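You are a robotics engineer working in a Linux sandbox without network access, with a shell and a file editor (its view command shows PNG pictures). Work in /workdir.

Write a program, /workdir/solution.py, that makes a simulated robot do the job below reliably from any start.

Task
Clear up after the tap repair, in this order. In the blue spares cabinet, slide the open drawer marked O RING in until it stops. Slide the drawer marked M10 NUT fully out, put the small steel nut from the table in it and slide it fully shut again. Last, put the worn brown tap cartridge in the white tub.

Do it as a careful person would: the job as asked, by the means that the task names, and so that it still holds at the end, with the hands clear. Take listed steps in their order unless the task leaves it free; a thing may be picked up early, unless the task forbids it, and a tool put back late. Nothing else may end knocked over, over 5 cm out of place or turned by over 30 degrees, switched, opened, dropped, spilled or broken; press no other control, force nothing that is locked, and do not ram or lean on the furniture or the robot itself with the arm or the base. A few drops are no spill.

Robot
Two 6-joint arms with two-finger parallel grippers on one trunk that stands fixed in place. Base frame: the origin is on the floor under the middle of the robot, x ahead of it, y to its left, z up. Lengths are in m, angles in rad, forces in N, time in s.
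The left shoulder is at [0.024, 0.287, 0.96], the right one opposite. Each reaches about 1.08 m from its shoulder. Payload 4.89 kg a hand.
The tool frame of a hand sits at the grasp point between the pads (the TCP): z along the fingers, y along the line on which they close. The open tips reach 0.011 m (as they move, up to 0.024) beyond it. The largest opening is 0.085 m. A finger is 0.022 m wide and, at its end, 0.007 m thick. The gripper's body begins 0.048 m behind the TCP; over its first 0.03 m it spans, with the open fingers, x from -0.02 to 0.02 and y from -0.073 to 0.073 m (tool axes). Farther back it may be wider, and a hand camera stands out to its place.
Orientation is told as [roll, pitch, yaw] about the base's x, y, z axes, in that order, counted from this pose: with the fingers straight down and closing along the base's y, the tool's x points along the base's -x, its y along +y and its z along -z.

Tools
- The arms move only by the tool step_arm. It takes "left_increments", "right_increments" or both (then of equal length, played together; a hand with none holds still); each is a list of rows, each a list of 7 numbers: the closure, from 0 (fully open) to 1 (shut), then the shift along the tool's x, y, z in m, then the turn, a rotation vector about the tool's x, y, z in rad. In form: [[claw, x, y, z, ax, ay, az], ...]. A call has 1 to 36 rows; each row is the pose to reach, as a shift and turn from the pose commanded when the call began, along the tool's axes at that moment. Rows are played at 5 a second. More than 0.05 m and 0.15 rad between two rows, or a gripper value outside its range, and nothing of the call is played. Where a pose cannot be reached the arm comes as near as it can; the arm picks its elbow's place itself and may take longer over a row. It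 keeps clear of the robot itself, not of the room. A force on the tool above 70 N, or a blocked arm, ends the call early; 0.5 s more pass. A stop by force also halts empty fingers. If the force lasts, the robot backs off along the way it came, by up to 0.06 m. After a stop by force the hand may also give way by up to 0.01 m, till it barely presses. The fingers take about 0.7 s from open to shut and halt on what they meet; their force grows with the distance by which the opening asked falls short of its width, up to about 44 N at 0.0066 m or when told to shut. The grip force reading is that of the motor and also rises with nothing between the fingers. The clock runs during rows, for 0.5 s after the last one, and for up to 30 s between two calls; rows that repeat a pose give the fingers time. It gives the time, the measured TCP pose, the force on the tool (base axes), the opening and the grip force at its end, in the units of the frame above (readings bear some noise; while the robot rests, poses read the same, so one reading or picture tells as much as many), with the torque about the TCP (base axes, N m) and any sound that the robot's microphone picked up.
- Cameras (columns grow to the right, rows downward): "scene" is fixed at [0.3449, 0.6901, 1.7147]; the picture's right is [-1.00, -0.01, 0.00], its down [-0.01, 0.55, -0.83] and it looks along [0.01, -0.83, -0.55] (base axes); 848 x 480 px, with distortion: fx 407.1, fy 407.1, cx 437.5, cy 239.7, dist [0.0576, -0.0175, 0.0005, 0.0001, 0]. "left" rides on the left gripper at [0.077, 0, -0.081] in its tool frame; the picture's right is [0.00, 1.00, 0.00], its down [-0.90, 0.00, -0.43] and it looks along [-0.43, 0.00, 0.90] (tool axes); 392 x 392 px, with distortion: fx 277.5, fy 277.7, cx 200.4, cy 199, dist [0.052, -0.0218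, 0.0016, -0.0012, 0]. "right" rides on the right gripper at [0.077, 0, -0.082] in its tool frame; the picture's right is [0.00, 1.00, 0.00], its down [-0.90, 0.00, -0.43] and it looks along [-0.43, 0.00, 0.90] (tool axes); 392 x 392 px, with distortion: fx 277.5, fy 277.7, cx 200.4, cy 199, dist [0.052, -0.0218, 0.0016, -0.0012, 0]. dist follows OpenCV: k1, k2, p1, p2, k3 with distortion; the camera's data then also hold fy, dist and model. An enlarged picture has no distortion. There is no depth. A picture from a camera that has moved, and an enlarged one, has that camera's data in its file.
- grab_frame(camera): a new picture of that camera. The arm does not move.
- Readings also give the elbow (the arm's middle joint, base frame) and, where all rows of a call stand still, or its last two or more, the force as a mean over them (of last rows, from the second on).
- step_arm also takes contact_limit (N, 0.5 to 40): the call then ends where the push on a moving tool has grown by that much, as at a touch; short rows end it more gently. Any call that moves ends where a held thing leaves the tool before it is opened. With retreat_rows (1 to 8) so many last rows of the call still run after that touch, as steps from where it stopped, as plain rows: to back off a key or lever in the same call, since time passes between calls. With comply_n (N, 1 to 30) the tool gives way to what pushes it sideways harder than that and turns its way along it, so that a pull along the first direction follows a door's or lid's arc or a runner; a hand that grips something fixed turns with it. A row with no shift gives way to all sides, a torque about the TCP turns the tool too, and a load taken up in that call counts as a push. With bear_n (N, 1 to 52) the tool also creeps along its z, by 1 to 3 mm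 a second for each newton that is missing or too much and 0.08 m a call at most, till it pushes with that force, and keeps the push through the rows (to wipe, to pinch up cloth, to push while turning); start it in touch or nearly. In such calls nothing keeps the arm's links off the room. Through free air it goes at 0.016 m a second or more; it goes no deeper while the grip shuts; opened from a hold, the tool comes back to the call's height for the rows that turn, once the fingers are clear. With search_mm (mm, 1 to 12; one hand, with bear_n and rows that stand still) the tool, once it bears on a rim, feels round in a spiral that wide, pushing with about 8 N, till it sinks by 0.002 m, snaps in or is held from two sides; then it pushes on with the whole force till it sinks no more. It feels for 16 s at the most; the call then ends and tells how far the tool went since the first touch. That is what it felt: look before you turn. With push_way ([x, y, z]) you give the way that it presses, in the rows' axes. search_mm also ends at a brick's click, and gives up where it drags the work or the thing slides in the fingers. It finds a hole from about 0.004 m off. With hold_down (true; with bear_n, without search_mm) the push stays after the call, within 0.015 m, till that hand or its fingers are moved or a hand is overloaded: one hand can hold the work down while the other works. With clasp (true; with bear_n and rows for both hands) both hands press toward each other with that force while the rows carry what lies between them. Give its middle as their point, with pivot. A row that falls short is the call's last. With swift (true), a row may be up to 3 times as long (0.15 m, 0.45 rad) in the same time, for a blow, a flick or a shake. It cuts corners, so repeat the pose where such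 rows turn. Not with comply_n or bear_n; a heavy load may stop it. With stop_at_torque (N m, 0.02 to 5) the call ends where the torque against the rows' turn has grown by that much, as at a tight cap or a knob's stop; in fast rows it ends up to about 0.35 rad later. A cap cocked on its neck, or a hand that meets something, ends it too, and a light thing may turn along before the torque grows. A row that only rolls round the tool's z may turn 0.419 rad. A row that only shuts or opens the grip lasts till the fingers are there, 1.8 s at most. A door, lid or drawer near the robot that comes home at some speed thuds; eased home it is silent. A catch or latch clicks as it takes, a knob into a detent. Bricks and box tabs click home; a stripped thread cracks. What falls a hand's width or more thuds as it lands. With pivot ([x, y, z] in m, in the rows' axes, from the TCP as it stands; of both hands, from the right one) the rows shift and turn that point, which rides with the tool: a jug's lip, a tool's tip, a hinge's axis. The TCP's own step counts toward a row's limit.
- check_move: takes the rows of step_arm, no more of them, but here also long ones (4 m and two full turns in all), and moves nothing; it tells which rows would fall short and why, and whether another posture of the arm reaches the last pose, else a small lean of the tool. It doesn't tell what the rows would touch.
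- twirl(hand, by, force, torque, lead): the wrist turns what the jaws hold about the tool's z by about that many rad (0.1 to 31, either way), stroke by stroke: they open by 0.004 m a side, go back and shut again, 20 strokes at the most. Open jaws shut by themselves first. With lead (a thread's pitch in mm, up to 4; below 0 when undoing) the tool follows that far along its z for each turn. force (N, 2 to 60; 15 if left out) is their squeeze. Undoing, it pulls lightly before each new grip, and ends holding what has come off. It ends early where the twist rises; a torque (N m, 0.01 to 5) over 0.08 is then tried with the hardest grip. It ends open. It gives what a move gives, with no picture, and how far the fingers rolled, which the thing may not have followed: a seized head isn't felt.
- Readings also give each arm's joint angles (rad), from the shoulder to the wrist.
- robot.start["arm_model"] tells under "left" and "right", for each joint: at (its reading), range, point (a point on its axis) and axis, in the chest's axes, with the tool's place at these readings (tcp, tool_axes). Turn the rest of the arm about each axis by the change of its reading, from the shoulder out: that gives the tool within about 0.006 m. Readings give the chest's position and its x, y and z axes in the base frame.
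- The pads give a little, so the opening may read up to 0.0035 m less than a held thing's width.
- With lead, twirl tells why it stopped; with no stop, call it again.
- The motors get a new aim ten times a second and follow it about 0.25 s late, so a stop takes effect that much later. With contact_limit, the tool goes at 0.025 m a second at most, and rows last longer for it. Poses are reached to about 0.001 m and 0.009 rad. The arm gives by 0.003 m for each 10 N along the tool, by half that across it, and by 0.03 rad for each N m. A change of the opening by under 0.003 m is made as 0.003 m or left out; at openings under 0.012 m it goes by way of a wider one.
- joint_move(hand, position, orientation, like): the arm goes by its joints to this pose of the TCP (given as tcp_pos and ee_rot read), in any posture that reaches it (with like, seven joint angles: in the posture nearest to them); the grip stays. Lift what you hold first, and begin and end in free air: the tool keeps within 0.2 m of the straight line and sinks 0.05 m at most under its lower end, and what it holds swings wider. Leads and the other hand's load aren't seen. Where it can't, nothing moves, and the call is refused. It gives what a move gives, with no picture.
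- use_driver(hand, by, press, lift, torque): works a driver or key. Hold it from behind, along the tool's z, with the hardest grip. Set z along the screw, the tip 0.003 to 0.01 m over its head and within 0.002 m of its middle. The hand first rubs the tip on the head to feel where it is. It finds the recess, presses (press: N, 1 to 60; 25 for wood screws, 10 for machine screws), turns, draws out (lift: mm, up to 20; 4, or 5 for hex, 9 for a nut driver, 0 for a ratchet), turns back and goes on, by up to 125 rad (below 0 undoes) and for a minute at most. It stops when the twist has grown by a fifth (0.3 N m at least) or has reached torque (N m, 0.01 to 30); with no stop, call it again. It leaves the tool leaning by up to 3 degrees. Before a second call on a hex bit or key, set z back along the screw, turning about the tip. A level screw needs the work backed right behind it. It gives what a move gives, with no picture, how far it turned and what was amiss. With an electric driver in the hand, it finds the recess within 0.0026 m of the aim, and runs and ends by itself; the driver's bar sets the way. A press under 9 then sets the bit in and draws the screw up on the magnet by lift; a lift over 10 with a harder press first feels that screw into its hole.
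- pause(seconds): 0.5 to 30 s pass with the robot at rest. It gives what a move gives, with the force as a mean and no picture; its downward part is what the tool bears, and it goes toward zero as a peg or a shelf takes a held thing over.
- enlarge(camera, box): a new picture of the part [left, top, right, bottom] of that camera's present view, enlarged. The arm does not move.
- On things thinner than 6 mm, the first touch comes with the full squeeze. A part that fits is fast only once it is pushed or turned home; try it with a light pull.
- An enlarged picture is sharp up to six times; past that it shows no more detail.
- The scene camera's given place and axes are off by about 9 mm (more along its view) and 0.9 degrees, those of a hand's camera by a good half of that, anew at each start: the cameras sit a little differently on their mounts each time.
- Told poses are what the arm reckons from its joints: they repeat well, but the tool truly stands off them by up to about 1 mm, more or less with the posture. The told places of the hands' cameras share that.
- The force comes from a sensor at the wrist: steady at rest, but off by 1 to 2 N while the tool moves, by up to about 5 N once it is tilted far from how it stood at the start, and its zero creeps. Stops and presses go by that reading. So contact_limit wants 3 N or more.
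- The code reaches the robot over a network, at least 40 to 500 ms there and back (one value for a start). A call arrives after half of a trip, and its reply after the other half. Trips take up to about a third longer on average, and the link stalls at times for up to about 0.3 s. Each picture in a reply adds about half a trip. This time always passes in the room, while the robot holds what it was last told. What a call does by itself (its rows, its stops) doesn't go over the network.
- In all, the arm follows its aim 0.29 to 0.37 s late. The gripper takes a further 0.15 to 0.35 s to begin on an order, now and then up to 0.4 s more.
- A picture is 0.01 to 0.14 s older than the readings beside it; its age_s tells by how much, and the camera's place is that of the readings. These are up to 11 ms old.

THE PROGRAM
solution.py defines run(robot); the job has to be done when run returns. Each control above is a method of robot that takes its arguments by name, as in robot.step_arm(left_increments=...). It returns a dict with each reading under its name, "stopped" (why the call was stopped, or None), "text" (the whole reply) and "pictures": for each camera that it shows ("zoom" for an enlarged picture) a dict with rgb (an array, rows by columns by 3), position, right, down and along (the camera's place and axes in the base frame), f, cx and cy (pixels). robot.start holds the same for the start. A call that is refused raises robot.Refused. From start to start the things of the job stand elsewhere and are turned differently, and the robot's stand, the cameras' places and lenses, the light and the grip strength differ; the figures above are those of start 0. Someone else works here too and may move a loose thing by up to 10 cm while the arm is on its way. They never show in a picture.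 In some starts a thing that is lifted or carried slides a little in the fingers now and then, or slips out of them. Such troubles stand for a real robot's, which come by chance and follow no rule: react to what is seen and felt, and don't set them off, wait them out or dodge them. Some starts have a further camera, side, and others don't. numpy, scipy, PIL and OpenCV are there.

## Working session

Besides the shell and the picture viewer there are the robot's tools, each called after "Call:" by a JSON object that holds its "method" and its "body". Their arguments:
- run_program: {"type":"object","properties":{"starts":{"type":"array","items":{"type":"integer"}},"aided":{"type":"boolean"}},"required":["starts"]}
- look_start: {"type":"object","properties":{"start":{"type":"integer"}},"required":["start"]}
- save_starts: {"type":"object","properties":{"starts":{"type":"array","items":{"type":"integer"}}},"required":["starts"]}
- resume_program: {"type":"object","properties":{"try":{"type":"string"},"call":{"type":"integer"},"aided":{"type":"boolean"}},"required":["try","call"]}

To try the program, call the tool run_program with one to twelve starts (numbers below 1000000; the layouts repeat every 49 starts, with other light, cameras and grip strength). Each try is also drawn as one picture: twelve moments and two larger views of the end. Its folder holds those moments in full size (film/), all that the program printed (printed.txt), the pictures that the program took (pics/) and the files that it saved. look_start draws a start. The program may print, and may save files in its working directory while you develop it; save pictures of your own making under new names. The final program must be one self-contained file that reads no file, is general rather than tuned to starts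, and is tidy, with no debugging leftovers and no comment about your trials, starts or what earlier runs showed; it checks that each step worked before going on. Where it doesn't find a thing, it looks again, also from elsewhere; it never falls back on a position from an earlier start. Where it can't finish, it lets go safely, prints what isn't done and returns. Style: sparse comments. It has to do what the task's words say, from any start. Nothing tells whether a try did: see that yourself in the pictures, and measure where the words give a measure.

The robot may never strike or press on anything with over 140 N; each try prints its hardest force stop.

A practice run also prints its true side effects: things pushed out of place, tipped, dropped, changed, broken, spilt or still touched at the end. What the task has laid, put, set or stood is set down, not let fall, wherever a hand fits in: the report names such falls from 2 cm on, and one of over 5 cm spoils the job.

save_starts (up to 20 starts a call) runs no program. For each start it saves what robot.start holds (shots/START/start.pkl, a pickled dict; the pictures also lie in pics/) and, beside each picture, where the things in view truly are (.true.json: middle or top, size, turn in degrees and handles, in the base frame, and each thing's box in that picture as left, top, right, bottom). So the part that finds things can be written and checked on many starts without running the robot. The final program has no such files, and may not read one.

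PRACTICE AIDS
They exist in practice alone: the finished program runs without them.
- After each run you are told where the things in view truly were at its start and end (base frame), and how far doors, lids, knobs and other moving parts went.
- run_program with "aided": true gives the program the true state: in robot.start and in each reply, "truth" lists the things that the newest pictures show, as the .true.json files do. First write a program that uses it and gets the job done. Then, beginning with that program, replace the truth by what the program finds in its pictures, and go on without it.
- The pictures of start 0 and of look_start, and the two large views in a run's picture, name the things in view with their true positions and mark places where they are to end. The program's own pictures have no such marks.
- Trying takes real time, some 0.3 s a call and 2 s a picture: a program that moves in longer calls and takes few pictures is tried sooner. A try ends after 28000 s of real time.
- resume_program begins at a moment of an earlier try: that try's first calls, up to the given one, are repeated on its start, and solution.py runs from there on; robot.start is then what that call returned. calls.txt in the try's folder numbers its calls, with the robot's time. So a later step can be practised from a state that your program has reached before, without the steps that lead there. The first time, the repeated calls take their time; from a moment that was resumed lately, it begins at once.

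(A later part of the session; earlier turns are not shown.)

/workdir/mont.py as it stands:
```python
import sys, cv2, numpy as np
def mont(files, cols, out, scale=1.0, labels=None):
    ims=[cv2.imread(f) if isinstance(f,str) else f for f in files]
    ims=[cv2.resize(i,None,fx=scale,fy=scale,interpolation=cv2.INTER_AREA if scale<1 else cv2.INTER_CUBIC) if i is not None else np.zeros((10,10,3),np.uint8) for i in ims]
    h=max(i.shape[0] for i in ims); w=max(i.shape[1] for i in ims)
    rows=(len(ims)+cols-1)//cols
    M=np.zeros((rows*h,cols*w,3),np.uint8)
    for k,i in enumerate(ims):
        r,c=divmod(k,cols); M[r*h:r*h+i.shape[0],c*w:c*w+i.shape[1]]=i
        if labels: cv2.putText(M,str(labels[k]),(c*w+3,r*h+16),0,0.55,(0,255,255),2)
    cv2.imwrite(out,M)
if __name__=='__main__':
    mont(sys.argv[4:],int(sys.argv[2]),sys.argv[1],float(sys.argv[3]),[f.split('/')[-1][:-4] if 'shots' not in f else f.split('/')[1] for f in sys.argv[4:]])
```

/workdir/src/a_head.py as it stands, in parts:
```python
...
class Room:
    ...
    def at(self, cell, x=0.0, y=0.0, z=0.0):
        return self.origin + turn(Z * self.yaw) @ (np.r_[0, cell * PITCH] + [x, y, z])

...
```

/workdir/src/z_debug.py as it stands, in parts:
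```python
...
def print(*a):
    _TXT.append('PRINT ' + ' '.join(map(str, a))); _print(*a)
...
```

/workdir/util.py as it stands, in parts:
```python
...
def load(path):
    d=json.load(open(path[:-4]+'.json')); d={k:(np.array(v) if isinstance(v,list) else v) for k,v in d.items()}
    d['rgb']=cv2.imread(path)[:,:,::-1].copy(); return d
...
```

```bash
cd /workdir && cat > chk.py <<'E'
import sys, glob, json, cv2, numpy as np
from mont import mont
ims=[];lab=[]
for d in sorted(glob.glob(f'runs/{sys.argv[1]}_*')):
    fs=[f for f in sorted(glob.glob(d+'/pics/*_left.json')) if int(f.split('/')[-1][:3])>20 and json.load(open(f))['position'][2]>1.33]
    im=cv2.imread(fs[-1][:-4]+'png')[20:290,0:290]
    ims.append((255*(im/255.)**0.6).astype(np.uint8)); lab.append(d.split('start')[1])
mont(ims,4,'v/a.png',1.1,lab)
E
python3 chk.py 021
python3 - <<'E'
import glob,json,cv2,numpy as np
from mont import mont
ims=[];lab=[]
for s in (625818,9031,266763):
    d=f'/workdir/runs/021_start{s}'
    z=sorted(glob.glob(d+'/pics/*_zoom.json'))
    for f in z:
        j=json.load(open(f)); p=np.array(j['position']); a=np.array(j['along']); R=np.array(j['right']); D=np.array(j['down'])
        im=cv2.imread(f[:-4]+'png'); h,w=im.shape[:2]
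        ray=a+R*(w/2-j['cx'])/j['f']+D*(h/2-j['cy'])/j['f']; at=p+ray*(0.885-p[2])/ray[2]
        print(s,f.split('/')[-1][:3],at[:2].round(3),round(j['f']))
        if len([l for l in lab if l.startswith(str(s))])<7: ims.append(cv2.resize(im,(180,180))); lab.append(f"{s} {f.split('/')[-1][:3]}")
    while len(ims)%7: ims.append(np.zeros((180,180,3),np.uint8)); lab.append('')
mont(ims,7,'/workdir/v/b.png',1,lab)
E
```

```text
625818 032 [0.317 0.21 ] 1661
625818 054 [0.319 0.205] 1587
625818 073 [0.34  0.123] 1651
625818 078 [0.339 0.121] 1583
625818 117 [0.259 0.125] 915
625818 121 [0.268 0.12 ] 591
625818 147 [ 0.311 -0.031] 934
9031 032 [0.378 0.08 ] 1649
9031 038 [0.38  0.076] 1649
9031 064 [0.292 0.101] 1651
9031 083 [0.293 0.1  ] 1649
9031 102 [0.219 0.04 ] 1659
9031 107 [0.219 0.039] 1651
9031 144 [0.211 0.14 ] 979
9031 149 [0.209 0.144] 650
9031 174 [ 0.349 -0.054] 1066
266763 032 [0.293 0.101] 1653
266763 054 [0.303 0.096] 1645
266763 074 [0.302 0.   ] 1661
266763 078 [ 0.311 -0.   ] 1645
266763 118 [0.394 0.124] 1030
266763 123 [0.396 0.123] 619
266763 148 [ 0.373 -0.092] 998
```

View /workdir/v/a.png

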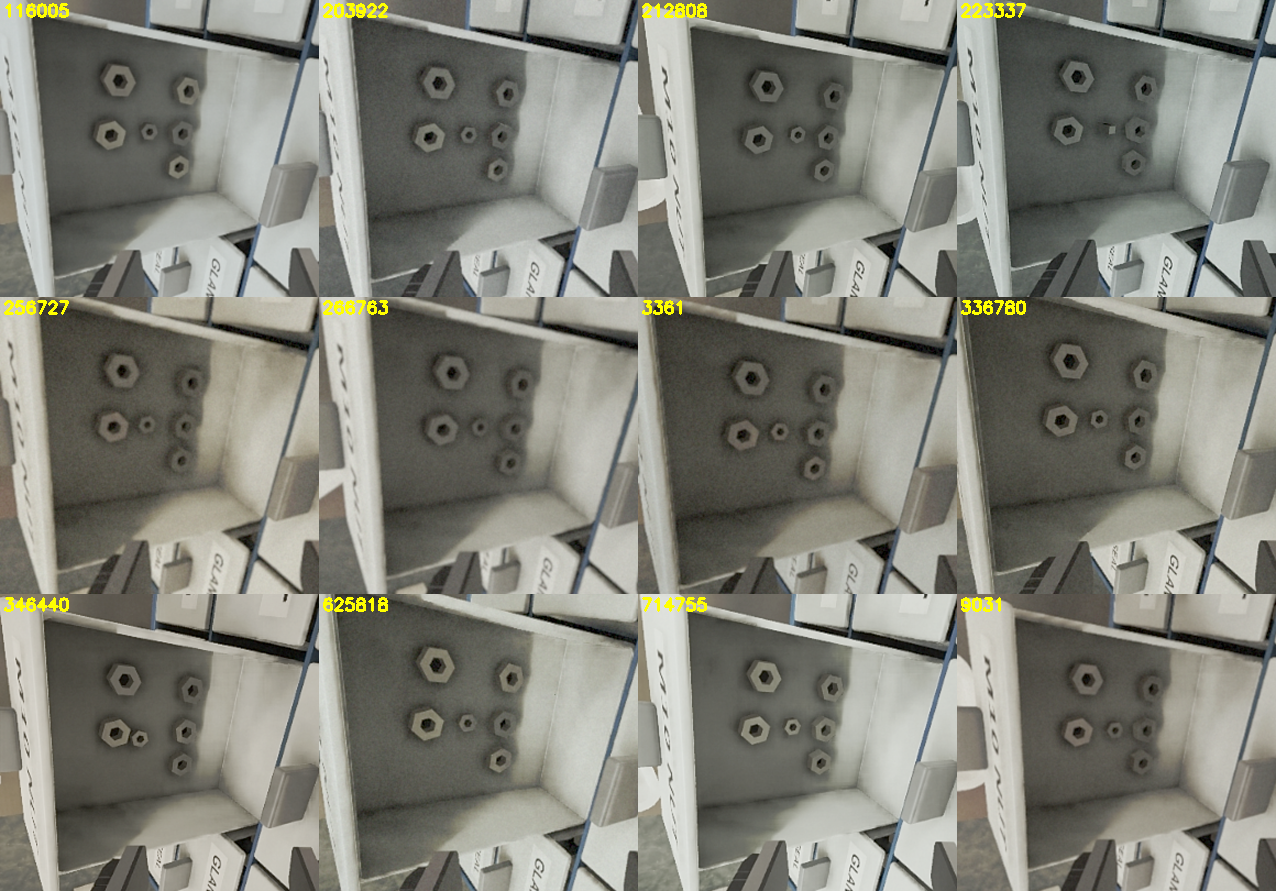

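View /workdir/v/b.png

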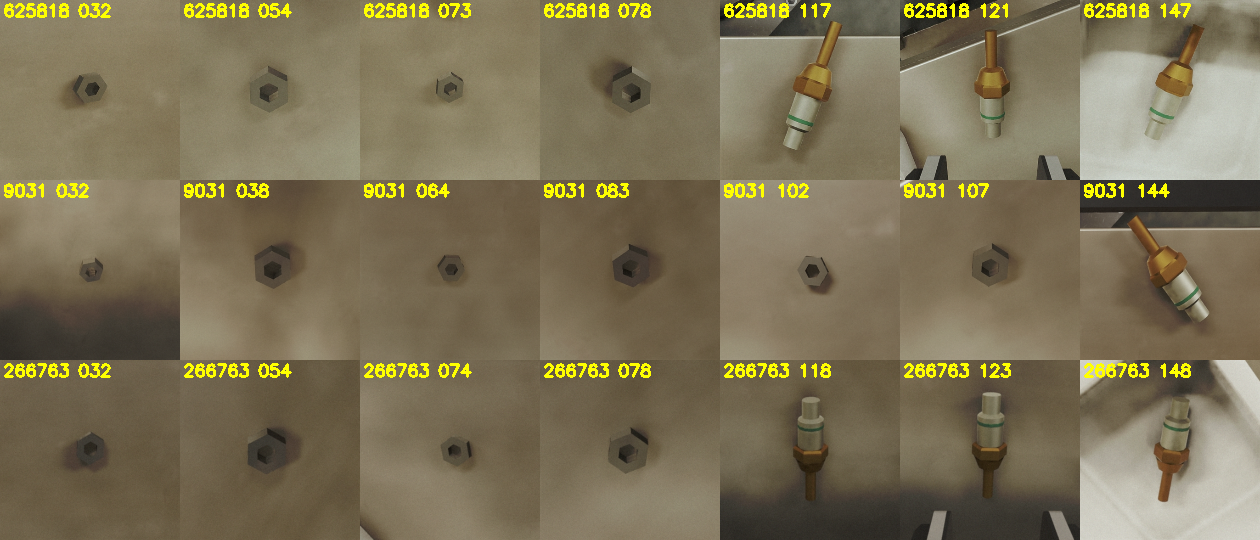

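Call:
{"method": "run_program", "body": {"starts": [267808,464991,504103,319847,866277,329314,292138,316625,615815,480213,35092,580410]}}

```text
start 267808: the program ran to its end; ended at 186 s after 101 calls; force stops 0; side effects: none; picture: runs/022_start267808/film.png
truly, at the start (base frame, m): O ring drawer middle [0.449, 0.1, 1.133], slid to 0.12 (shut 0.0, open 0.12); M10 nut drawer middle [0.569, -0.03, 1.224], slid to 0.0 (shut 0.0, open 0.12); steel nut middle [0.267, -0.009, 0.882], turned 79.0 degrees; worn tap cartridge middle [0.201, 0.003, 0.891], turned -119.0 degrees; food tub middle [0.264, -0.143, 0.912], turned 87.0 degrees; wall plug drawer middle [0.569, 0.1, 1.406], slid to 0.0 (shut 0.0, open 0.12); table foot drawer middle [0.569, -0.16, 1.406], slid to 0.0 (shut 0.0, open 0.12); 13 A fuse drawer middle [0.569, 0.23, 1.406], slid to 0.0 (shut 0.0, open 0.12); rack clip drawer middle [0.569, -0.03, 1.406], slid to 0.0 (shut 0.0, open 0.12); wash jet drawer middle [0.569, 0.1, 1.315], slid to 0.0 (shut 0.0, open 0.12); spray rose drawer middle [0.569, -0.16, 1.315], slid to 0.0 (shut 0.0, open 0.12); cold cartridge drawer middle [0.569, 0.23, 1.315], slid to 0.0 (shut 0.0, open 0.12); cold tap cartridge middle [0.585, 0.201, 1.306], turned 0.0 degrees; rinse jet drawer middle [0.569, -0.03, 1.315], slid to 0.0 (shut 0.0, open 0.12); wash jet middle [0.613, 0.133, 1.304], turned -66.0 degrees; wash jet middle [0.615, 0.072, 1.304], turned -117.0 degrees
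truly, at the end (base frame, m): O ring drawer middle [0.569, 0.1, 1.133], slid to -0.0 (shut 0.0, open 0.12); M10 nut drawer middle [0.569, -0.03, 1.224], slid to -0.0 (shut 0.0, open 0.12); worn tap cartridge middle [0.262, -0.144, 0.895], turned -178.0 degrees; food tub middle [0.264, -0.143, 0.912], turned 87.0 degrees; O ring seal middle [0.562, 0.131, 1.114], turned -144.0 degrees; M8 nut drawer middle [0.569, 0.1, 1.224], slid to 0.0 (shut 0.0, open 0.12); O ring seal middle [0.566, 0.1, 1.114], turned -141.0 degrees; adjustable spanner middle [0.35, 0.25, 0.888], turned -96.0 degrees; M6 nut drawer middle [0.569, 0.23, 1.224], slid to 0.0 (shut 0.0, open 0.12); hose washer drawer middle [0.569, 0.23, 1.133], slid to 0.0 (shut 0.0, open 0.12); cross screwdriver middle [0.24, 0.32, 0.895], turned -82.0 degrees; wash jet drawer middle [0.569, 0.1, 1.315], slid to 0.0 (shut 0.0, open 0.12); table foot drawer middle [0.569, -0.16, 1.406], slid to 0.0 (shut 0.0, open 0.12); cold cartridge drawer middle [0.569, 0.23, 1.315], slid to 0.0 (shut 0.0, open 0.12); fibre washer drawer middle [0.569, -0.03, 1.133], slid to 0.0 (shut 0.0, open 0.12); O ring seal middle [0.615, 0.127, 1.114], turned -8.0 degrees
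truly, parts that move: O ring drawer slides from 0 (shut) to 120 (open) mm: 120 at the start, -0 to 120 on the way, -0 at the end; M10 nut drawer slides from 0 (shut) to 120 (open) mm: 0 at the start, 0 to 120 on the way, -0 at the end; wall plug drawer slides from 0 (shut) to 120 (open) mm: 0 at the start, 0 to 0 on the way, 0 at the end; table foot drawer slides from 0 (shut) to 120 (open) mm: 0 at the start, 0 to 0 on the way, 0 at the end; 13 A fuse drawer slides from 0 (shut) to 120 (open) mm: 0 at the start, 0 to 0 on the way, 0 at the end; rack clip drawer slides from 0 (shut) to 120 (open) mm: 0 at the start, 0 to 0 on the way, 0 at the end; wash jet drawer slides from 0 (shut) to 120 (open) mm: 0 at the start, 0 to 0 on the way, 0 at the end; spray rose drawer slides from 0 (shut) to 120 (open) mm: 0 at the start, 0 to 0 on the way, 0 at the end

start 464991: the program ran to its end; ended at 210 s after 102 calls; force stops 0; side effects: none; picture: runs/022_start464991/film.png
truly, at the start (base frame, m): O ring drawer middle [0.449, 0.15, 1.133], slid to 0.12 (shut 0.0, open 0.12); M10 nut drawer middle [0.569, 0.02, 1.224], slid to 0.0 (shut 0.0, open 0.12); steel nut middle [0.293, 0.182, 0.882], turned -4.0 degrees; M10 nut drawer top [0.59, 0.02, 1.203], turned -90.0 degrees; worn tap cartridge middle [0.218, 0.07, 0.891], turned -47.0 degrees; food tub middle [0.28, -0.1, 0.912], turned -52.0 degrees; gland nut drawer middle [0.569, -0.11, 1.224], slid to 0.0 (shut 0.0, open 0.12); spray rose drawer middle [0.569, -0.11, 1.315], slid to 0.0 (shut 0.0, open 0.12); drain seal drawer middle [0.569, -0.11, 1.133], slid to 0.0 (shut 0.0, open 0.12); wall plug drawer middle [0.569, 0.15, 1.406], slid to 0.0 (shut 0.0, open 0.12); table foot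 drawer middle [0.569, -0.11, 1.406], slid to 0.0 (shut 0.0, open 0.12); 13 A fuse drawer middle [0.569, 0.28, 1.406], slid to 0.0 (shut 0.0, open 0.12); wash jet drawer middle [0.569, 0.15, 1.315], slid to 0.0 (shut 0.0, open 0.12); rack clip drawer middle [0.569, 0.02, 1.406], slid to 0.0 (shut 0.0, open 0.12); 13 A fuse middle [0.614, 0.247, 1.389], turned -84.0 degrees; cold cartridge drawer middle [0.569, 0.28, 1.315], slid to 0.0 (shut 0.0, open 0.12)
truly, at the end (base frame, m): O ring drawer middle [0.569, 0.15, 1.133], slid to -0.0 (shut 0.0, open 0.12); M10 nut drawer middle [0.569, 0.02, 1.224], slid to -0.0 (shut 0.0, open 0.12); steel nut middle [0.589, 0.02, 1.206], turned 23.0 degrees; worn tap cartridge middle [0.278, -0.1, 0.895], turned -3.0 degrees; food tub middle [0.28, -0.1, 0.912], turned -52.0 degrees; M8 nut drawer middle [0.569, 0.15, 1.224], slid to 0.0 (shut 0.0, open 0.12); adjustable spanner middle [0.35, 0.3, 0.888], turned -96.0 degrees; wash jet drawer middle [0.569, 0.15, 1.315], slid to 0.0 (shut 0.0, open 0.12); M6 nut drawer middle [0.569, 0.28, 1.224], slid to 0.0 (shut 0.0, open 0.12); hose washer drawer middle [0.569, 0.28, 1.133], slid to 0.0 (shut 0.0, open 0.12); fibre washer drawer middle [0.569, 0.02, 1.133], slid to 0.0 (shut 0.0, open 0.12); cold cartridge drawer middle [0.569, 0.28, 1.315], slid to 0.0 (shut 0.0, open 0.12); rinse jet drawer middle [0.569, 0.02, 1.315], slid to 0.0 (shut 0.0, open 0.12); cold tap cartridge middle [0.585, 0.251, 1.306], turned 0.0 degrees; cross screwdriver middle [0.24, 0.37, 0.895], turned -82.0 degrees; table foot drawer middle [0.569, -0.11, 1.406], slid to 0.0 (shut 0.0, open 0.12)
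truly, parts that move: O ring drawer slides from 0 (shut) to 120 (open) mm: 120 at the start, -0 to 120 on the way, -0 at the end; M10 nut drawer slides from 0 (shut) to 120 (open) mm: 0 at the start, 0 to 120 on the way, -0 at the end; gland nut drawer slides from 0 (shut) to 120 (open) mm: 0 at the start, 0 to 0 on the way, 0 at the end; spray rose drawer slides from 0 (shut) to 120 (open) mm: 0 at the start, 0 to 0 on the way, 0 at the end; drain seal drawer slides from 0 (shut) to 120 (open) mm: 0 at the start, 0 to 0 on the way, 0 at the end; wall plug drawer slides from 0 (shut) to 120 (open) mm: 0 at the start, 0 to 0 on the way, 0 at the end; table foot drawer slides from 0 (shut) to 120 (open) mm: 0 at the start, 0 to 0 on the way, 0 at the end; 13 A fuse drawer slides from 0 (shut) to 120 (open) mm: 0 at the start, 0 to 0 on the way, 0 at the end

start 504103: the program ran to its end; ended at 268 s after 141 calls; force stops 0; side effects: none; picture: runs/022_start504103/film.png
truly, at the start (base frame, m): O ring drawer middle [0.749, 0.1, 1.133], slid to 0.12 (shut 0.0, open 0.12); M10 nut drawer middle [0.869, -0.03, 1.224], slid to 0.0 (shut 0.0, open 0.12); steel nut middle [0.682, 0.111, 0.882], turned -157.0 degrees; worn tap cartridge middle [0.678, 0.011, 0.891], turned -165.0 degrees; food tub middle [0.604, -0.138, 0.912], turned 176.0 degrees
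truly, at the end (base frame, m): O ring drawer middle [0.869, 0.1, 1.133], slid to -0.0 (shut 0.0, open 0.12); M10 nut drawer middle [0.869, -0.03, 1.224], slid to -0.0 (shut 0.0, open 0.12); worn tap cartridge middle [0.603, -0.139, 0.895], turned 35.0 degrees; food tub middle [0.604, -0.138, 0.912], turned 176.0 degrees; M8 nut drawer middle [0.869, 0.1, 1.224], slid to 0.0 (shut 0.0, open 0.12); adjustable spanner middle [0.65, 0.25, 0.888], turned -96.0 degrees; M6 nut drawer middle [0.869, 0.23, 1.224], slid to 0.0 (shut 0.0, open 0.12); hose washer drawer middle [0.869, 0.23, 1.133], slid to 0.0 (shut 0.0, open 0.12); cross screwdriver middle [0.54, 0.32, 0.895], turned -82.0 degrees; wash jet drawer middle [0.869, 0.1, 1.315], slid to 0.0 (shut 0.0, open 0.12); cold cartridge drawer middle [0.869, 0.23, 1.315], slid to 0.0 (shut 0.0, open 0.12); cold tap cartridge middle [0.885, 0.201, 1.306], turned 0.0 degrees; fibre washer drawer middle [0.869, -0.03, 1.133], slid to 0.0 (shut 0.0, open 0.12); O ring seal middle [0.915, 0.127, 1.114], turned -8.0 degrees; M5 nut drawer middle [0.869, 0.36, 1.224], slid to 0.0 (shut 0.0, open 0.12); tap washer drawer middle [0.869, 0.36, 1.133], slid to 0.0 (shut 0.0, open 0.12)
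truly, parts that move: O ring drawer slides from 0 (shut) to 120 (open) mm: 120 at the start, -0 to 120 on the way, -0 at the end; M10 nut drawer slides from 0 (shut) to 120 (open) mm: 0 at the start, 0 to 120 on the way, -0 at the end; M8 nut drawer slides from 0 (shut) to 120 (open) mm: 0 at the start, 0 to 0 on the way, 0 at the end; wash jet drawer slides from 0 (shut) to 120 (open) mm: 0 at the start, 0 to 0 on the way, 0 at the end; rinse jet drawer slides from 0 (shut) to 120 (open) mm: 0 at the start, 0 to 0 on the way, 0 at the end; wall plug drawer slides from 0 (shut) to 120 (open) mm: 0 at the start, 0 to 0 on the way, 0 at the end; fibre washer drawer slides from 0 (shut) to 120 (open) mm: 0 at the start, 0 to 0 on the way, 0 at the end; rack clip drawer slides from 0 (shut) to 120 (open) mm: 0 at the start, 0 to 0 on the way, 0 at the end
Trying again: it slipped out of the fingers
Trying again: it slipped out of the fingers

start 319847: the program ran to its end; ended at 188 s after 101 calls; force stops 0; side effects: none; picture: runs/022_start319847/film.png
truly, at the start (base frame, m): O ring drawer middle [0.499, 0.15, 1.133], slid to 0.12 (shut 0.0, open 0.12); M10 nut drawer middle [0.619, 0.02, 1.224], slid to 0.0 (shut 0.0, open 0.12); worn tap cartridge middle [0.305, 0.22, 0.891], turned -165.0 degrees; food tub middle [0.39, -0.11, 0.912], turned -90.0 degrees; gland nut drawer middle [0.619, -0.11, 1.224], slid to 0.0 (shut 0.0, open 0.12); spray rose drawer middle [0.619, -0.11, 1.315], slid to 0.0 (shut 0.0, open 0.12); drain seal drawer middle [0.619, -0.11, 1.133], slid to 0.0 (shut 0.0, open 0.12); table foot drawer middle [0.619, -0.11, 1.406], slid to 0.0 (shut 0.0, open 0.12); wall plug drawer middle [0.619, 0.15, 1.406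], slid to 0.0 (shut 0.0, open 0.12); 13 A fuse drawer middle [0.619, 0.28, 1.406], slid to 0.0 (shut 0.0, open 0.12); wash jet drawer middle [0.619, 0.15, 1.315], slid to 0.0 (shut 0.0, open 0.12); rinse jet middle [0.663, -0.007, 1.304], turned -84.0 degrees; rack clip drawer middle [0.619, 0.02, 1.406], slid to 0.0 (shut 0.0, open 0.12); rinse jet drawer middle [0.619, 0.02, 1.315], slid to 0.0 (shut 0.0, open 0.12); cold cartridge drawer middle [0.619, 0.28, 1.315], slid to 0.0 (shut 0.0, open 0.12); fibre washer drawer middle [0.619, 0.02, 1.133], slid to 0.0 (shut 0.0, open 0.12)
truly, at the end (base frame, m): O ring drawer middle [0.619, 0.15, 1.133], slid to -0.0 (shut 0.0, open 0.12); M10 nut drawer middle [0.619, 0.02, 1.224], slid to -0.0 (shut 0.0, open 0.12); worn tap cartridge middle [0.389, -0.11, 0.895], turned -166.0 degrees; food tub middle [0.39, -0.11, 0.912], turned -90.0 degrees; M8 nut drawer middle [0.619, 0.15, 1.224], slid to 0.0 (shut 0.0, open 0.12); adjustable spanner middle [0.4, 0.3, 0.888], turned -96.0 degrees; wash jet drawer middle [0.619, 0.15, 1.315], slid to 0.0 (shut 0.0, open 0.12); hose washer drawer middle [0.619, 0.28, 1.133], slid to 0.0 (shut 0.0, open 0.12); M6 nut drawer middle [0.619, 0.28, 1.224], slid to 0.0 (shut 0.0, open 0.12); fibre washer drawer middle [0.619, 0.02, 1.133], slid to 0.0 (shut 0.0, open 0.12); cold cartridge drawer middle [0.619, 0.28, 1.315], slid to 0.0 (shut 0.0, open 0.12); rinse jet drawer middle [0.619, 0.02, 1.315], slid to 0.0 (shut 0.0, open 0.12); cross screwdriver middle [0.29, 0.37, 0.895], turned -82.0 degrees; wall plug drawer middle [0.619, 0.15, 1.406], slid to 0.0 (shut 0.0, open 0.12); 13 A fuse drawer middle [0.619, 0.28, 1.406], slid to 0.0 (shut 0.0, open 0.12); rack clip drawer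 middle [0.619, 0.02, 1.406], slid to 0.0 (shut 0.0, open 0.12)
truly, parts that move: O ring drawer slides from 0 (shut) to 120 (open) mm: 120 at the start, -0 to 120 on the way, -0 at the end; M10 nut drawer slides from 0 (shut) to 120 (open) mm: 0 at the start, 0 to 120 on the way, -0 at the end; gland nut drawer slides from 0 (shut) to 120 (open) mm: 0 at the start, 0 to 0 on the way, 0 at the end; spray rose drawer slides from 0 (shut) to 120 (open) mm: 0 at the start, 0 to 0 on the way, 0 at the end; drain seal drawer slides from 0 (shut) to 120 (open) mm: 0 at the start, 0 to 0 on the way, 0 at the end; table foot drawer slides from 0 (shut) to 120 (open) mm: 0 at the start, 0 to 0 on the way, 0 at the end; wall plug drawer slides from 0 (shut) to 120 (open) mm: 0 at the start, 0 to 0 on the way, 0 at the end; 13 A fuse drawer slides from 0 (shut) to 120 (open) mm: 0 at the start, 0 to 0 on the way, 0 at the end

start 866277: the program ran to its end; ended at 181 s after 101 calls; force stops 0; side effects: none; picture: runs/022_start866277/film.png
truly, at the start (base frame, m): O ring drawer middle [0.499, 0.15, 1.133], slid to 0.12 (shut 0.0, open 0.12); M10 nut drawer middle [0.619, 0.02, 1.224], slid to 0.0 (shut 0.0, open 0.12); steel nut middle [0.314, 0.119, 0.882], turned 148.0 degrees; worn tap cartridge middle [0.408, 0.087, 0.891], turned 80.0 degrees; food tub middle [0.401, -0.07, 0.912], turned 172.0 degrees; gland nut drawer middle [0.619, -0.11, 1.224], slid to 0.0 (shut 0.0, open 0.12); spray rose drawer middle [0.619, -0.11, 1.315], slid to 0.0 (shut 0.0, open 0.12); drain seal drawer middle [0.619, -0.11, 1.133], slid to 0.0 (shut 0.0, open 0.12); table foot drawer middle [0.619, -0.11, 1.406], slid to 0.0 (shut 0.0, open 0.12);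 13 A fuse drawer middle [0.619, 0.28, 1.406], slid to 0.0 (shut 0.0, open 0.12); wall plug drawer middle [0.619, 0.15, 1.406], slid to 0.0 (shut 0.0, open 0.12); rinse jet drawer middle [0.619, 0.02, 1.315], slid to 0.0 (shut 0.0, open 0.12); fibre washer drawer middle [0.619, 0.02, 1.133], slid to 0.0 (shut 0.0, open 0.12); cold cartridge drawer middle [0.619, 0.28, 1.315], slid to 0.0 (shut 0.0, open 0.12); wash jet drawer middle [0.619, 0.15, 1.315], slid to 0.0 (shut 0.0, open 0.12); 5 A fuse drawer middle [0.619, 0.41, 1.406], slid to 0.0 (shut 0.0, open 0.12)
truly, at the end (base frame, m): O ring drawer middle [0.619, 0.15, 1.133], slid to -0.0 (shut 0.0, open 0.12); M10 nut drawer middle [0.619, 0.02, 1.224], slid to -0.0 (shut 0.0, open 0.12); steel nut middle [0.638, 0.02, 1.206], turned -157.0 degrees; worn tap cartridge middle [0.399, -0.071, 0.895], turned 34.0 degrees; food tub middle [0.401, -0.07, 0.912], turned 173.0 degrees; M8 nut drawer middle [0.619, 0.15, 1.224], slid to 0.0 (shut 0.0, open 0.12); adjustable spanner middle [0.4, 0.3, 0.888], turned -96.0 degrees; wash jet drawer middle [0.619, 0.15, 1.315], slid to 0.0 (shut 0.0, open 0.12); M6 nut drawer middle [0.619, 0.28, 1.224], slid to 0.0 (shut 0.0, open 0.12); fibre washer drawer middle [0.619, 0.02, 1.133], slid to 0.0 (shut 0.0, open 0.12); hose washer drawer middle [0.619, 0.28, 1.133], slid to 0.0 (shut 0.0, open 0.12); rinse jet drawer middle [0.619, 0.02, 1.315], slid to 0.0 (shut 0.0, open 0.12); cold cartridge drawer middle [0.619, 0.28, 1.315], slid to 0.0 (shut 0.0, open 0.12); cross screwdriver middle [0.29, 0.37, 0.895], turned -82.0 degrees; wall plug drawer middle [0.619, 0.15, 1.406], slid to 0.0 (shut 0.0, open 0.12); rack clip drawer middle [0.619, 0.02, 1.406], slid to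 0.0 (shut 0.0, open 0.12)
truly, parts that move: O ring drawer slides from 0 (shut) to 120 (open) mm: 120 at the start, -0 to 120 on the way, -0 at the end; M10 nut drawer slides from 0 (shut) to 120 (open) mm: 0 at the start, 0 to 120 on the way, -0 at the end; gland nut drawer slides from 0 (shut) to 120 (open) mm: 0 at the start, 0 to 0 on the way, 0 at the end; spray rose drawer slides from 0 (shut) to 120 (open) mm: 0 at the start, 0 to 0 on the way, 0 at the end; drain seal drawer slides from 0 (shut) to 120 (open) mm: 0 at the start, 0 to 0 on the way, 0 at the end; table foot drawer slides from 0 (shut) to 120 (open) mm: 0 at the start, 0 to 0 on the way, 0 at the end; 13 A fuse drawer slides from 0 (shut) to 120 (open) mm: 0 at the start, 0 to 0 on the way, 0 at the end; wall plug drawer slides from 0 (shut) to 120 (open) mm: 0 at the start, 0 to 0 on the way, 0 at the end

start 329314: the program ran to its end; ended at 327 s after 168 calls; force stops 0; side effects: none; picture: runs/022_start329314/film.png
truly, at the start (base frame, m): O ring drawer middle [0.499, 0.15, 1.133], slid to 0.12 (shut 0.0, open 0.12); M10 nut drawer middle [0.619, 0.02, 1.224], slid to 0.0 (shut 0.0, open 0.12); steel nut middle [0.445, 0.099, 0.882], turned 158.0 degrees; worn tap cartridge middle [0.267, 0.026, 0.891], turned 66.0 degrees; food tub middle [0.395, -0.093, 0.912], turned 171.0 degrees; table foot drawer middle [0.619, -0.11, 1.406], slid to 0.0 (shut 0.0, open 0.12); wall plug drawer middle [0.619, 0.15, 1.406], slid to 0.0 (shut 0.0, open 0.12); spray rose drawer middle [0.619, -0.11, 1.315], slid to 0.0 (shut 0.0, open 0.12); rack clip drawer middle [0.619, 0.02, 1.406], slid to 0.0 (shut 0.0, open 0.12); 13 A fuse drawer middle [0.619, 0.28,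 1.406], slid to 0.0 (shut 0.0, open 0.12); wash jet drawer middle [0.619, 0.15, 1.315], slid to 0.0 (shut 0.0, open 0.12); rinse jet drawer middle [0.619, 0.02, 1.315], slid to 0.0 (shut 0.0, open 0.12); cold cartridge drawer middle [0.619, 0.28, 1.315], slid to 0.0 (shut 0.0, open 0.12); spray rose middle [0.665, -0.138, 1.304], turned -66.0 degrees; cold tap cartridge middle [0.635, 0.251, 1.306], turned 0.0 degrees; spray rose middle [0.668, -0.08, 1.304], turned -70.0 degrees
truly, at the end (base frame, m): O ring drawer middle [0.619, 0.15, 1.133], slid to -0.0 (shut 0.0, open 0.12); M10 nut drawer middle [0.619, 0.02, 1.224], slid to -0.0 (shut 0.0, open 0.12); worn tap cartridge middle [0.393, -0.097, 0.895], turned 36.0 degrees; food tub middle [0.395, -0.093, 0.912], turned 171.0 degrees; O ring seal middle [0.612, 0.181, 1.114], turned -144.0 degrees; O ring seal middle [0.616, 0.15, 1.114], turned -141.0 degrees; M8 nut drawer middle [0.619, 0.15, 1.224], slid to 0.0 (shut 0.0, open 0.12); adjustable spanner middle [0.4, 0.3, 0.888], turned -96.0 degrees; wash jet drawer middle [0.619, 0.15, 1.315], slid to 0.0 (shut 0.0, open 0.12); fibre washer drawer middle [0.619, 0.02, 1.133], slid to 0.0 (shut 0.0, open 0.12); hose washer drawer middle [0.619, 0.28, 1.133], slid to 0.0 (shut 0.0, open 0.12); M6 nut drawer middle [0.619, 0.28, 1.224], slid to 0.0 (shut 0.0, open 0.12); O ring seal middle [0.665, 0.177, 1.114], turned -8.0 degrees; rinse jet drawer middle [0.619, 0.02, 1.315], slid to 0.0 (shut 0.0, open 0.12); cold cartridge drawer middle [0.619, 0.28, 1.315], slid to 0.0 (shut 0.0, open 0.12); cold tap cartridge middle [0.635, 0.251, 1.306], turned 0.0 degrees
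truly, parts that move: O ring drawer slides from 0 (shut) to 120 (open) mm: 120 at the start, -0 to 120 on the way, -0 at the end; M10 nut drawer slides from 0 (shut) to 120 (open) mm: 0 at the start, 0 to 120 on the way, -0 at the end; table foot drawer slides from 0 (shut) to 120 (open) mm: 0 at the start, 0 to 0 on the way, 0 at the end; wall plug drawer slides from 0 (shut) to 120 (open) mm: 0 at the start, 0 to 0 on the way, 0 at the end; spray rose drawer slides from 0 (shut) to 120 (open) mm: 0 at the start, 0 to 0 on the way, 0 at the end; rack clip drawer slides from 0 (shut) to 120 (open) mm: 0 at the start, 0 to 0 on the way, 0 at the end; 13 A fuse drawer slides from 0 (shut) to 120 (open) mm: 0 at the start, 0 to 0 on the way, 0 at the end; wash jet drawer slides from 0 (shut) to 120 (open) mm: 0 at the start, 0 to 0 on the way, 0 at the end
Trying again: it slipped out of the fingers
Trying again: it slipped out of the fingers
Looking for the nut, because it slipped out of the fingers
Trying again: the nut isn't seen in the drawer

start 292138: the program ran to its end; ended at 215 s after 101 calls; force stops 0; side effects: none; picture: runs/022_start292138/film.png
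truly, at the start (base frame, m): O ring drawer middle [0.499, 0.15, 1.133], slid to 0.12 (shut 0.0, open 0.12); M10 nut drawer middle [0.619, 0.02, 1.224], slid to 0.0 (shut 0.0, open 0.12); steel nut middle [0.3, 0.164, 0.882], turned 166.0 degrees; worn tap cartridge middle [0.367, 0.086, 0.891], turned -77.0 degrees; food tub middle [0.309, -0.097, 0.912], turned -176.0 degrees; gland nut drawer middle [0.619, -0.11, 1.224], slid to 0.0 (shut 0.0, open 0.12); spray rose drawer middle [0.619, -0.11, 1.315], slid to 0.0 (shut 0.0, open 0.12); drain seal drawer middle [0.619, -0.11, 1.133], slid to 0.0 (shut 0.0, open 0.12); table foot drawer middle [0.619, -0.11, 1.406], slid to 0.0 (shut 0.0, open 0.12); wall plug drawer middle [0.619, 0.15, 1.406], slid to 0.0 (shut 0.0, open 0.12); 13 A fuse drawer middle [0.619, 0.28, 1.406], slid to 0.0 (shut 0.0, open 0.12); wash jet drawer middle [0.619, 0.15, 1.315], slid to 0.0 (shut 0.0, open 0.12); rinse jet middle [0.663, -0.007, 1.304], turned -84.0 degrees; rack clip drawer middle [0.619, 0.02, 1.406], slid to 0.0 (shut 0.0, open 0.12); rinse jet drawer middle [0.619, 0.02, 1.315], slid to 0.0 (shut 0.0, open 0.12); cold cartridge drawer middle [0.619, 0.28, 1.315], slid to 0.0 (shut 0.0, open 0.12)
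truly, at the end (base frame, m): O ring drawer middle [0.619, 0.15, 1.133], slid to -0.0 (shut 0.0, open 0.12); M10 nut drawer middle [0.619, 0.02, 1.224], slid to -0.0 (shut 0.0, open 0.12); steel nut middle [0.638, 0.02, 1.206], turned -149.0 degrees; worn tap cartridge middle [0.309, -0.096, 0.895], turned -64.0 degrees; food tub middle [0.309, -0.097, 0.912], turned -176.0 degrees; M8 nut drawer middle [0.619, 0.15, 1.224], slid to 0.0 (shut 0.0, open 0.12); adjustable spanner middle [0.4, 0.3, 0.888], turned -96.0 degrees; wash jet drawer middle [0.619, 0.15, 1.315], slid to 0.0 (shut 0.0, open 0.12); M6 nut drawer middle [0.619, 0.28, 1.224], slid to 0.0 (shut 0.0, open 0.12); fibre washer drawer middle [0.619, 0.02, 1.133], slid to 0.0 (shut 0.0, open 0.12); hose washer drawer middle [0.619, 0.28, 1.133], slid to 0.0 (shut 0.0, open 0.12); rinse jet drawer middle [0.619, 0.02, 1.315], slid to 0.0 (shut 0.0, open 0.12); cold cartridge drawer middle [0.619, 0.28, 1.315], slid to 0.0 (shut 0.0, open 0.12); cross screwdriver middle [0.29, 0.37, 0.895], turned -82.0 degrees; wall plug drawer middle [0.619, 0.15, 1.406], slid to 0.0 (shut 0.0, open 0.12); rack clip drawer middle [0.619, 0.02, 1.406], slid to 0.0 (shut 0.0, open 0.12)
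truly, parts that move: O ring drawer slides from 0 (shut) to 120 (open) mm: 120 at the start, -0 to 120 on the way, -0 at the end; M10 nut drawer slides from 0 (shut) to 120 (open) mm: 0 at the start, 0 to 120 on the way, -0 at the end; gland nut drawer slides from 0 (shut) to 120 (open) mm: 0 at the start, 0 to 0 on the way, 0 at the end; spray rose drawer slides from 0 (shut) to 120 (open) mm: 0 at the start, 0 to 0 on the way, 0 at the end; drain seal drawer slides from 0 (shut) to 120 (open) mm: 0 at the start, 0 to 0 on the way, 0 at the end; table foot drawer slides from 0 (shut) to 120 (open) mm: 0 at the start, 0 to 0 on the way, 0 at the end; wall plug drawer slides from 0 (shut) to 120 (open) mm: 0 at the start, 0 to 0 on the way, 0 at the end; 13 A fuse drawer slides from 0 (shut) to 120 (open) mm: 0 at the start, 0 to 0 on the way, 0 at the end

start 316625: the program ran to its end; ended at 270 s after 144 calls; force stops 0; side effects: none; picture: runs/022_start316625/film.png
truly, at the start (base frame, m): O ring drawer middle [0.499, 0.2, 1.133], slid to 0.12 (shut 0.0, open 0.12); M10 nut drawer middle [0.619, 0.07, 1.224], slid to 0.0 (shut 0.0, open 0.12); steel nut middle [0.355, 0.088, 0.882], turned -64.0 degrees; worn tap cartridge middle [0.439, 0.141, 0.891], turned 117.0 degrees; food tub middle [0.333, -0.054, 0.912], turned -84.0 degrees; gland nut middle [0.663, -0.093, 1.208], turned -80.0 degrees; gland nut drawer middle [0.619, -0.06, 1.224], slid to 0.0 (shut 0.0, open 0.12); spray rose drawer middle [0.619, -0.06, 1.315], slid to 0.0 (shut 0.0, open 0.12); drain seal drawer middle [0.619, -0.06, 1.133], slid to 0.0 (shut 0.0, open 0.12); table foot drawer middle [0.619, -0.06, 1.406], slid to 0.0 (shut 0.0, open 0.12);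 wall plug drawer middle [0.619, 0.2, 1.406], slid to 0.0 (shut 0.0, open 0.12); 13 A fuse drawer middle [0.619, 0.33, 1.406], slid to 0.0 (shut 0.0, open 0.12); wash jet drawer middle [0.619, 0.2, 1.315], slid to 0.0 (shut 0.0, open 0.12); cold cartridge drawer middle [0.619, 0.33, 1.315], slid to 0.0 (shut 0.0, open 0.12); rack clip drawer middle [0.619, 0.07, 1.406], slid to 0.0 (shut 0.0, open 0.12); rinse jet drawer middle [0.619, 0.07, 1.315], slid to 0.0 (shut 0.0, open 0.12)
truly, at the end (base frame, m): O ring drawer middle [0.619, 0.2, 1.133], slid to -0.0 (shut 0.0, open 0.12); M10 nut drawer middle [0.619, 0.07, 1.224], slid to -0.0 (shut 0.0, open 0.12); worn tap cartridge middle [0.331, -0.051, 0.895], turned 151.0 degrees; food tub middle [0.333, -0.054, 0.912], turned -84.0 degrees; M8 nut drawer middle [0.619, 0.2, 1.224], slid to 0.0 (shut 0.0, open 0.12); fibre washer drawer middle [0.619, 0.07, 1.133], slid to 0.0 (shut 0.0, open 0.12); wash jet drawer middle [0.619, 0.2, 1.315], slid to 0.0 (shut 0.0, open 0.12); rinse jet drawer middle [0.619, 0.07, 1.315], slid to 0.0 (shut 0.0, open 0.12); adjustable spanner middle [0.4, 0.35, 0.888], turned -96.0 degrees; M6 nut drawer middle [0.619, 0.33, 1.224], slid to 0.0 (shut 0.0, open 0.12); hose washer drawer middle [0.619, 0.33, 1.133], slid to 0.0 (shut 0.0, open 0.12); wash jet middle [0.665, 0.172, 1.304], turned -117.0 degrees; gland nut drawer middle [0.619, -0.06, 1.224], slid to 0.0 (shut 0.0, open 0.12); drain seal drawer middle [0.619, -0.06, 1.133], slid to 0.0 (shut 0.0, open 0.12); cold cartridge drawer middle [0.619, 0.33, 1.315], slid to 0.0 (shut 0.0, open 0.12); cold tap cartridge middle [0.635, 0.301, 1.306], turned 0.0 degrees
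truly, parts that move: O ring drawer slides from 0 (shut) to 120 (open) mm: 120 at the start, -0 to 120 on the way, -0 at the end; M10 nut drawer slides from 0 (shut) to 120 (open) mm: 0 at the start, 0 to 120 on the way, -0 at the end; gland nut drawer slides from 0 (shut) to 120 (open) mm: 0 at the start, 0 to 0 on the way, 0 at the end; spray rose drawer slides from 0 (shut) to 120 (open) mm: 0 at the start, 0 to 0 on the way, 0 at the end; drain seal drawer slides from 0 (shut) to 120 (open) mm: 0 at the start, 0 to 0 on the way, 0 at the end; table foot drawer slides from 0 (shut) to 120 (open) mm: 0 at the start, 0 to 0 on the way, 0 at the end; wall plug drawer slides from 0 (shut) to 120 (open) mm: 0 at the start, 0 to 0 on the way, 0 at the end; 13 A fuse drawer slides from 0 (shut) to 120 (open) mm: 0 at the start, 0 to 0 on the way, 0 at the end
Trying again: it slipped out of the fingers

start 615815: the program ran to its end; ended at 636 s after 451 calls; force stops 0; side effects: old cartridge on the floor; picture: runs/022_start615815/film.png
truly, at the start (base frame, m): O ring drawer middle [0.499, 0.2, 1.133], slid to 0.12 (shut 0.0, open 0.12); M10 nut drawer middle [0.619, 0.07, 1.224], slid to 0.0 (shut 0.0, open 0.12); steel nut middle [0.264, 0.137, 0.882], turned -38.0 degrees; worn tap cartridge middle [0.268, -0.022, 0.891], turned 119.0 degrees; food tub middle [0.39, -0.06, 0.912], turned -90.0 degrees; gland nut drawer middle [0.619, -0.06, 1.224], slid to 0.0 (shut 0.0, open 0.12); spray rose drawer middle [0.619, -0.06, 1.315], slid to 0.0 (shut 0.0, open 0.12); drain seal drawer middle [0.619, -0.06, 1.133], slid to 0.0 (shut 0.0, open 0.12); wall plug drawer middle [0.619, 0.2, 1.406], slid to 0.0 (shut 0.0, open 0.12);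 table foot drawer middle [0.619, -0.06, 1.406], slid to 0.0 (shut 0.0, open 0.12); 13 A fuse drawer middle [0.619, 0.33, 1.406], slid to 0.0 (shut 0.0, open 0.12); rack clip drawer middle [0.619, 0.07, 1.406], slid to 0.0 (shut 0.0, open 0.12); wash jet drawer middle [0.619, 0.2, 1.315], slid to 0.0 (shut 0.0, open 0.12); wall plug middle [0.665, 0.172, 1.389], turned -86.0 degrees; wall plug middle [0.668, 0.199, 1.389], turned -90.0 degrees; cold cartridge drawer middle [0.619, 0.33, 1.315], slid to 0.0 (shut 0.0, open 0.12)
truly, at the end (base frame, m): O ring drawer middle [0.619, 0.2, 1.133], slid to -0.0 (shut 0.0, open 0.12); M10 nut drawer middle [0.619, 0.07, 1.224], slid to -0.0 (shut 0.0, open 0.12); steel nut middle [0.639, 0.07, 1.206], turned 56.0 degrees; worn tap cartridge middle [0.565, -0.057, 0.011], turned 147.0 degrees; food tub middle [0.39, -0.06, 0.912], turned -90.0 degrees; M8 nut drawer middle [0.619, 0.2, 1.224], slid to 0.0 (shut 0.0, open 0.12); O ring seal middle [0.612, 0.231, 1.114], turned -144.0 degrees; fibre washer drawer middle [0.619, 0.07, 1.133], slid to 0.0 (shut 0.0, open 0.12); wash jet drawer middle [0.619, 0.2, 1.315], slid to 0.0 (shut 0.0, open 0.12); rinse jet drawer middle [0.619, 0.07, 1.315], slid to 0.0 (shut 0.0, open 0.12); adjustable spanner middle [0.4, 0.35, 0.888], turned -96.0 degrees; M6 nut drawer middle [0.619, 0.33, 1.224], slid to 0.0 (shut 0.0, open 0.12); hose washer drawer middle [0.619, 0.33, 1.133], slid to 0.0 (shut 0.0, open 0.12); O ring seal middle [0.665, 0.227, 1.114], turned -8.0 degrees; hose washer middle [0.614, 0.357, 1.114], turned -1.0 degrees; gland nut drawer middle [0.619, -0.06, 1.224], slid to 0.0 (shut 0.0, open 0.12)
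truly, parts that move: O ring drawer slides from 0 (shut) to 120 (open) mm: 120 at the start, -0 to 120 on the way, -0 at the end; M10 nut drawer slides from 0 (shut) to 120 (open) mm: 0 at the start, 0 to 120 on the way, -0 at the end; gland nut drawer slides from 0 (shut) to 120 (open) mm: 0 at the start, 0 to 0 on the way, 0 at the end; spray rose drawer slides from 0 (shut) to 120 (open) mm: 0 at the start, 0 to 0 on the way, 0 at the end; drain seal drawer slides from 0 (shut) to 120 (open) mm: 0 at the start, 0 to 0 on the way, 0 at the end; wall plug drawer slides from 0 (shut) to 120 (open) mm: 0 at the start, 0 to 0 on the way, 0 at the end; table foot drawer slides from 0 (shut) to 120 (open) mm: 0 at the start, 0 to 0 on the way, 0 at the end; 13 A fuse drawer slides from 0 (shut) to 120 (open) mm: 0 at the start, 0 to 0 on the way, 0 at the end
Trying again: it slipped out of the fingers
Trying again: the cartridge wasn't found
Trying again: the cartridge wasn't found
Trying again: the cartridge wasn't found
Trying again: the cartridge wasn't found
Trying again: the cartridge wasn't found
Trying again: the cartridge wasn't found
Stopped, because the cartridge wasn't found. Not done: putting the cartridge in the tub.

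start 480213: the program ran to its end; ended at 218 s after 121 calls; force stops 0; side effects: none; picture: runs/022_start480213/film.png
truly, at the start (base frame, m): O ring drawer middle [0.549, 0.1, 1.133], slid to 0.12 (shut 0.0, open 0.12); M10 nut drawer middle [0.669, -0.03, 1.224], slid to 0.0 (shut 0.0, open 0.12); steel nut middle [0.308, 0.172, 0.882], turned 119.0 degrees; worn tap cartridge middle [0.335, 0.02, 0.891], turned -167.0 degrees; food tub middle [0.441, -0.144, 0.912], turned -108.0 degrees; gland nut drawer middle [0.669, -0.16, 1.224], slid to 0.0 (shut 0.0, open 0.12); spray rose drawer middle [0.669, -0.16, 1.315], slid to 0.0 (shut 0.0, open 0.12); drain seal drawer middle [0.669, -0.16, 1.133], slid to 0.0 (shut 0.0, open 0.12); drain seal middle [0.717, -0.193, 1.114], turned -143.0 degrees; drain seal middle [0.717, -0.16, 1.114], turned -121.0 degrees; table foot drawer middle [0.669, -0.16, 1.406], slid to 0.0 (shut 0.0, open 0.12); rinse jet drawer middle [0.669, -0.03, 1.315], slid to 0.0 (shut 0.0, open 0.12); fibre washer drawer middle [0.669, -0.03, 1.133], slid to 0.0 (shut 0.0, open 0.12); M10 nut middle [0.715, -0.031, 1.207], turned -47.0 degrees; wall plug drawer middle [0.669, 0.1, 1.406], slid to 0.0 (shut 0.0, open 0.12); 13 A fuse drawer middle [0.669, 0.23, 1.406], slid to 0.0 (shut 0.0, open 0.12)
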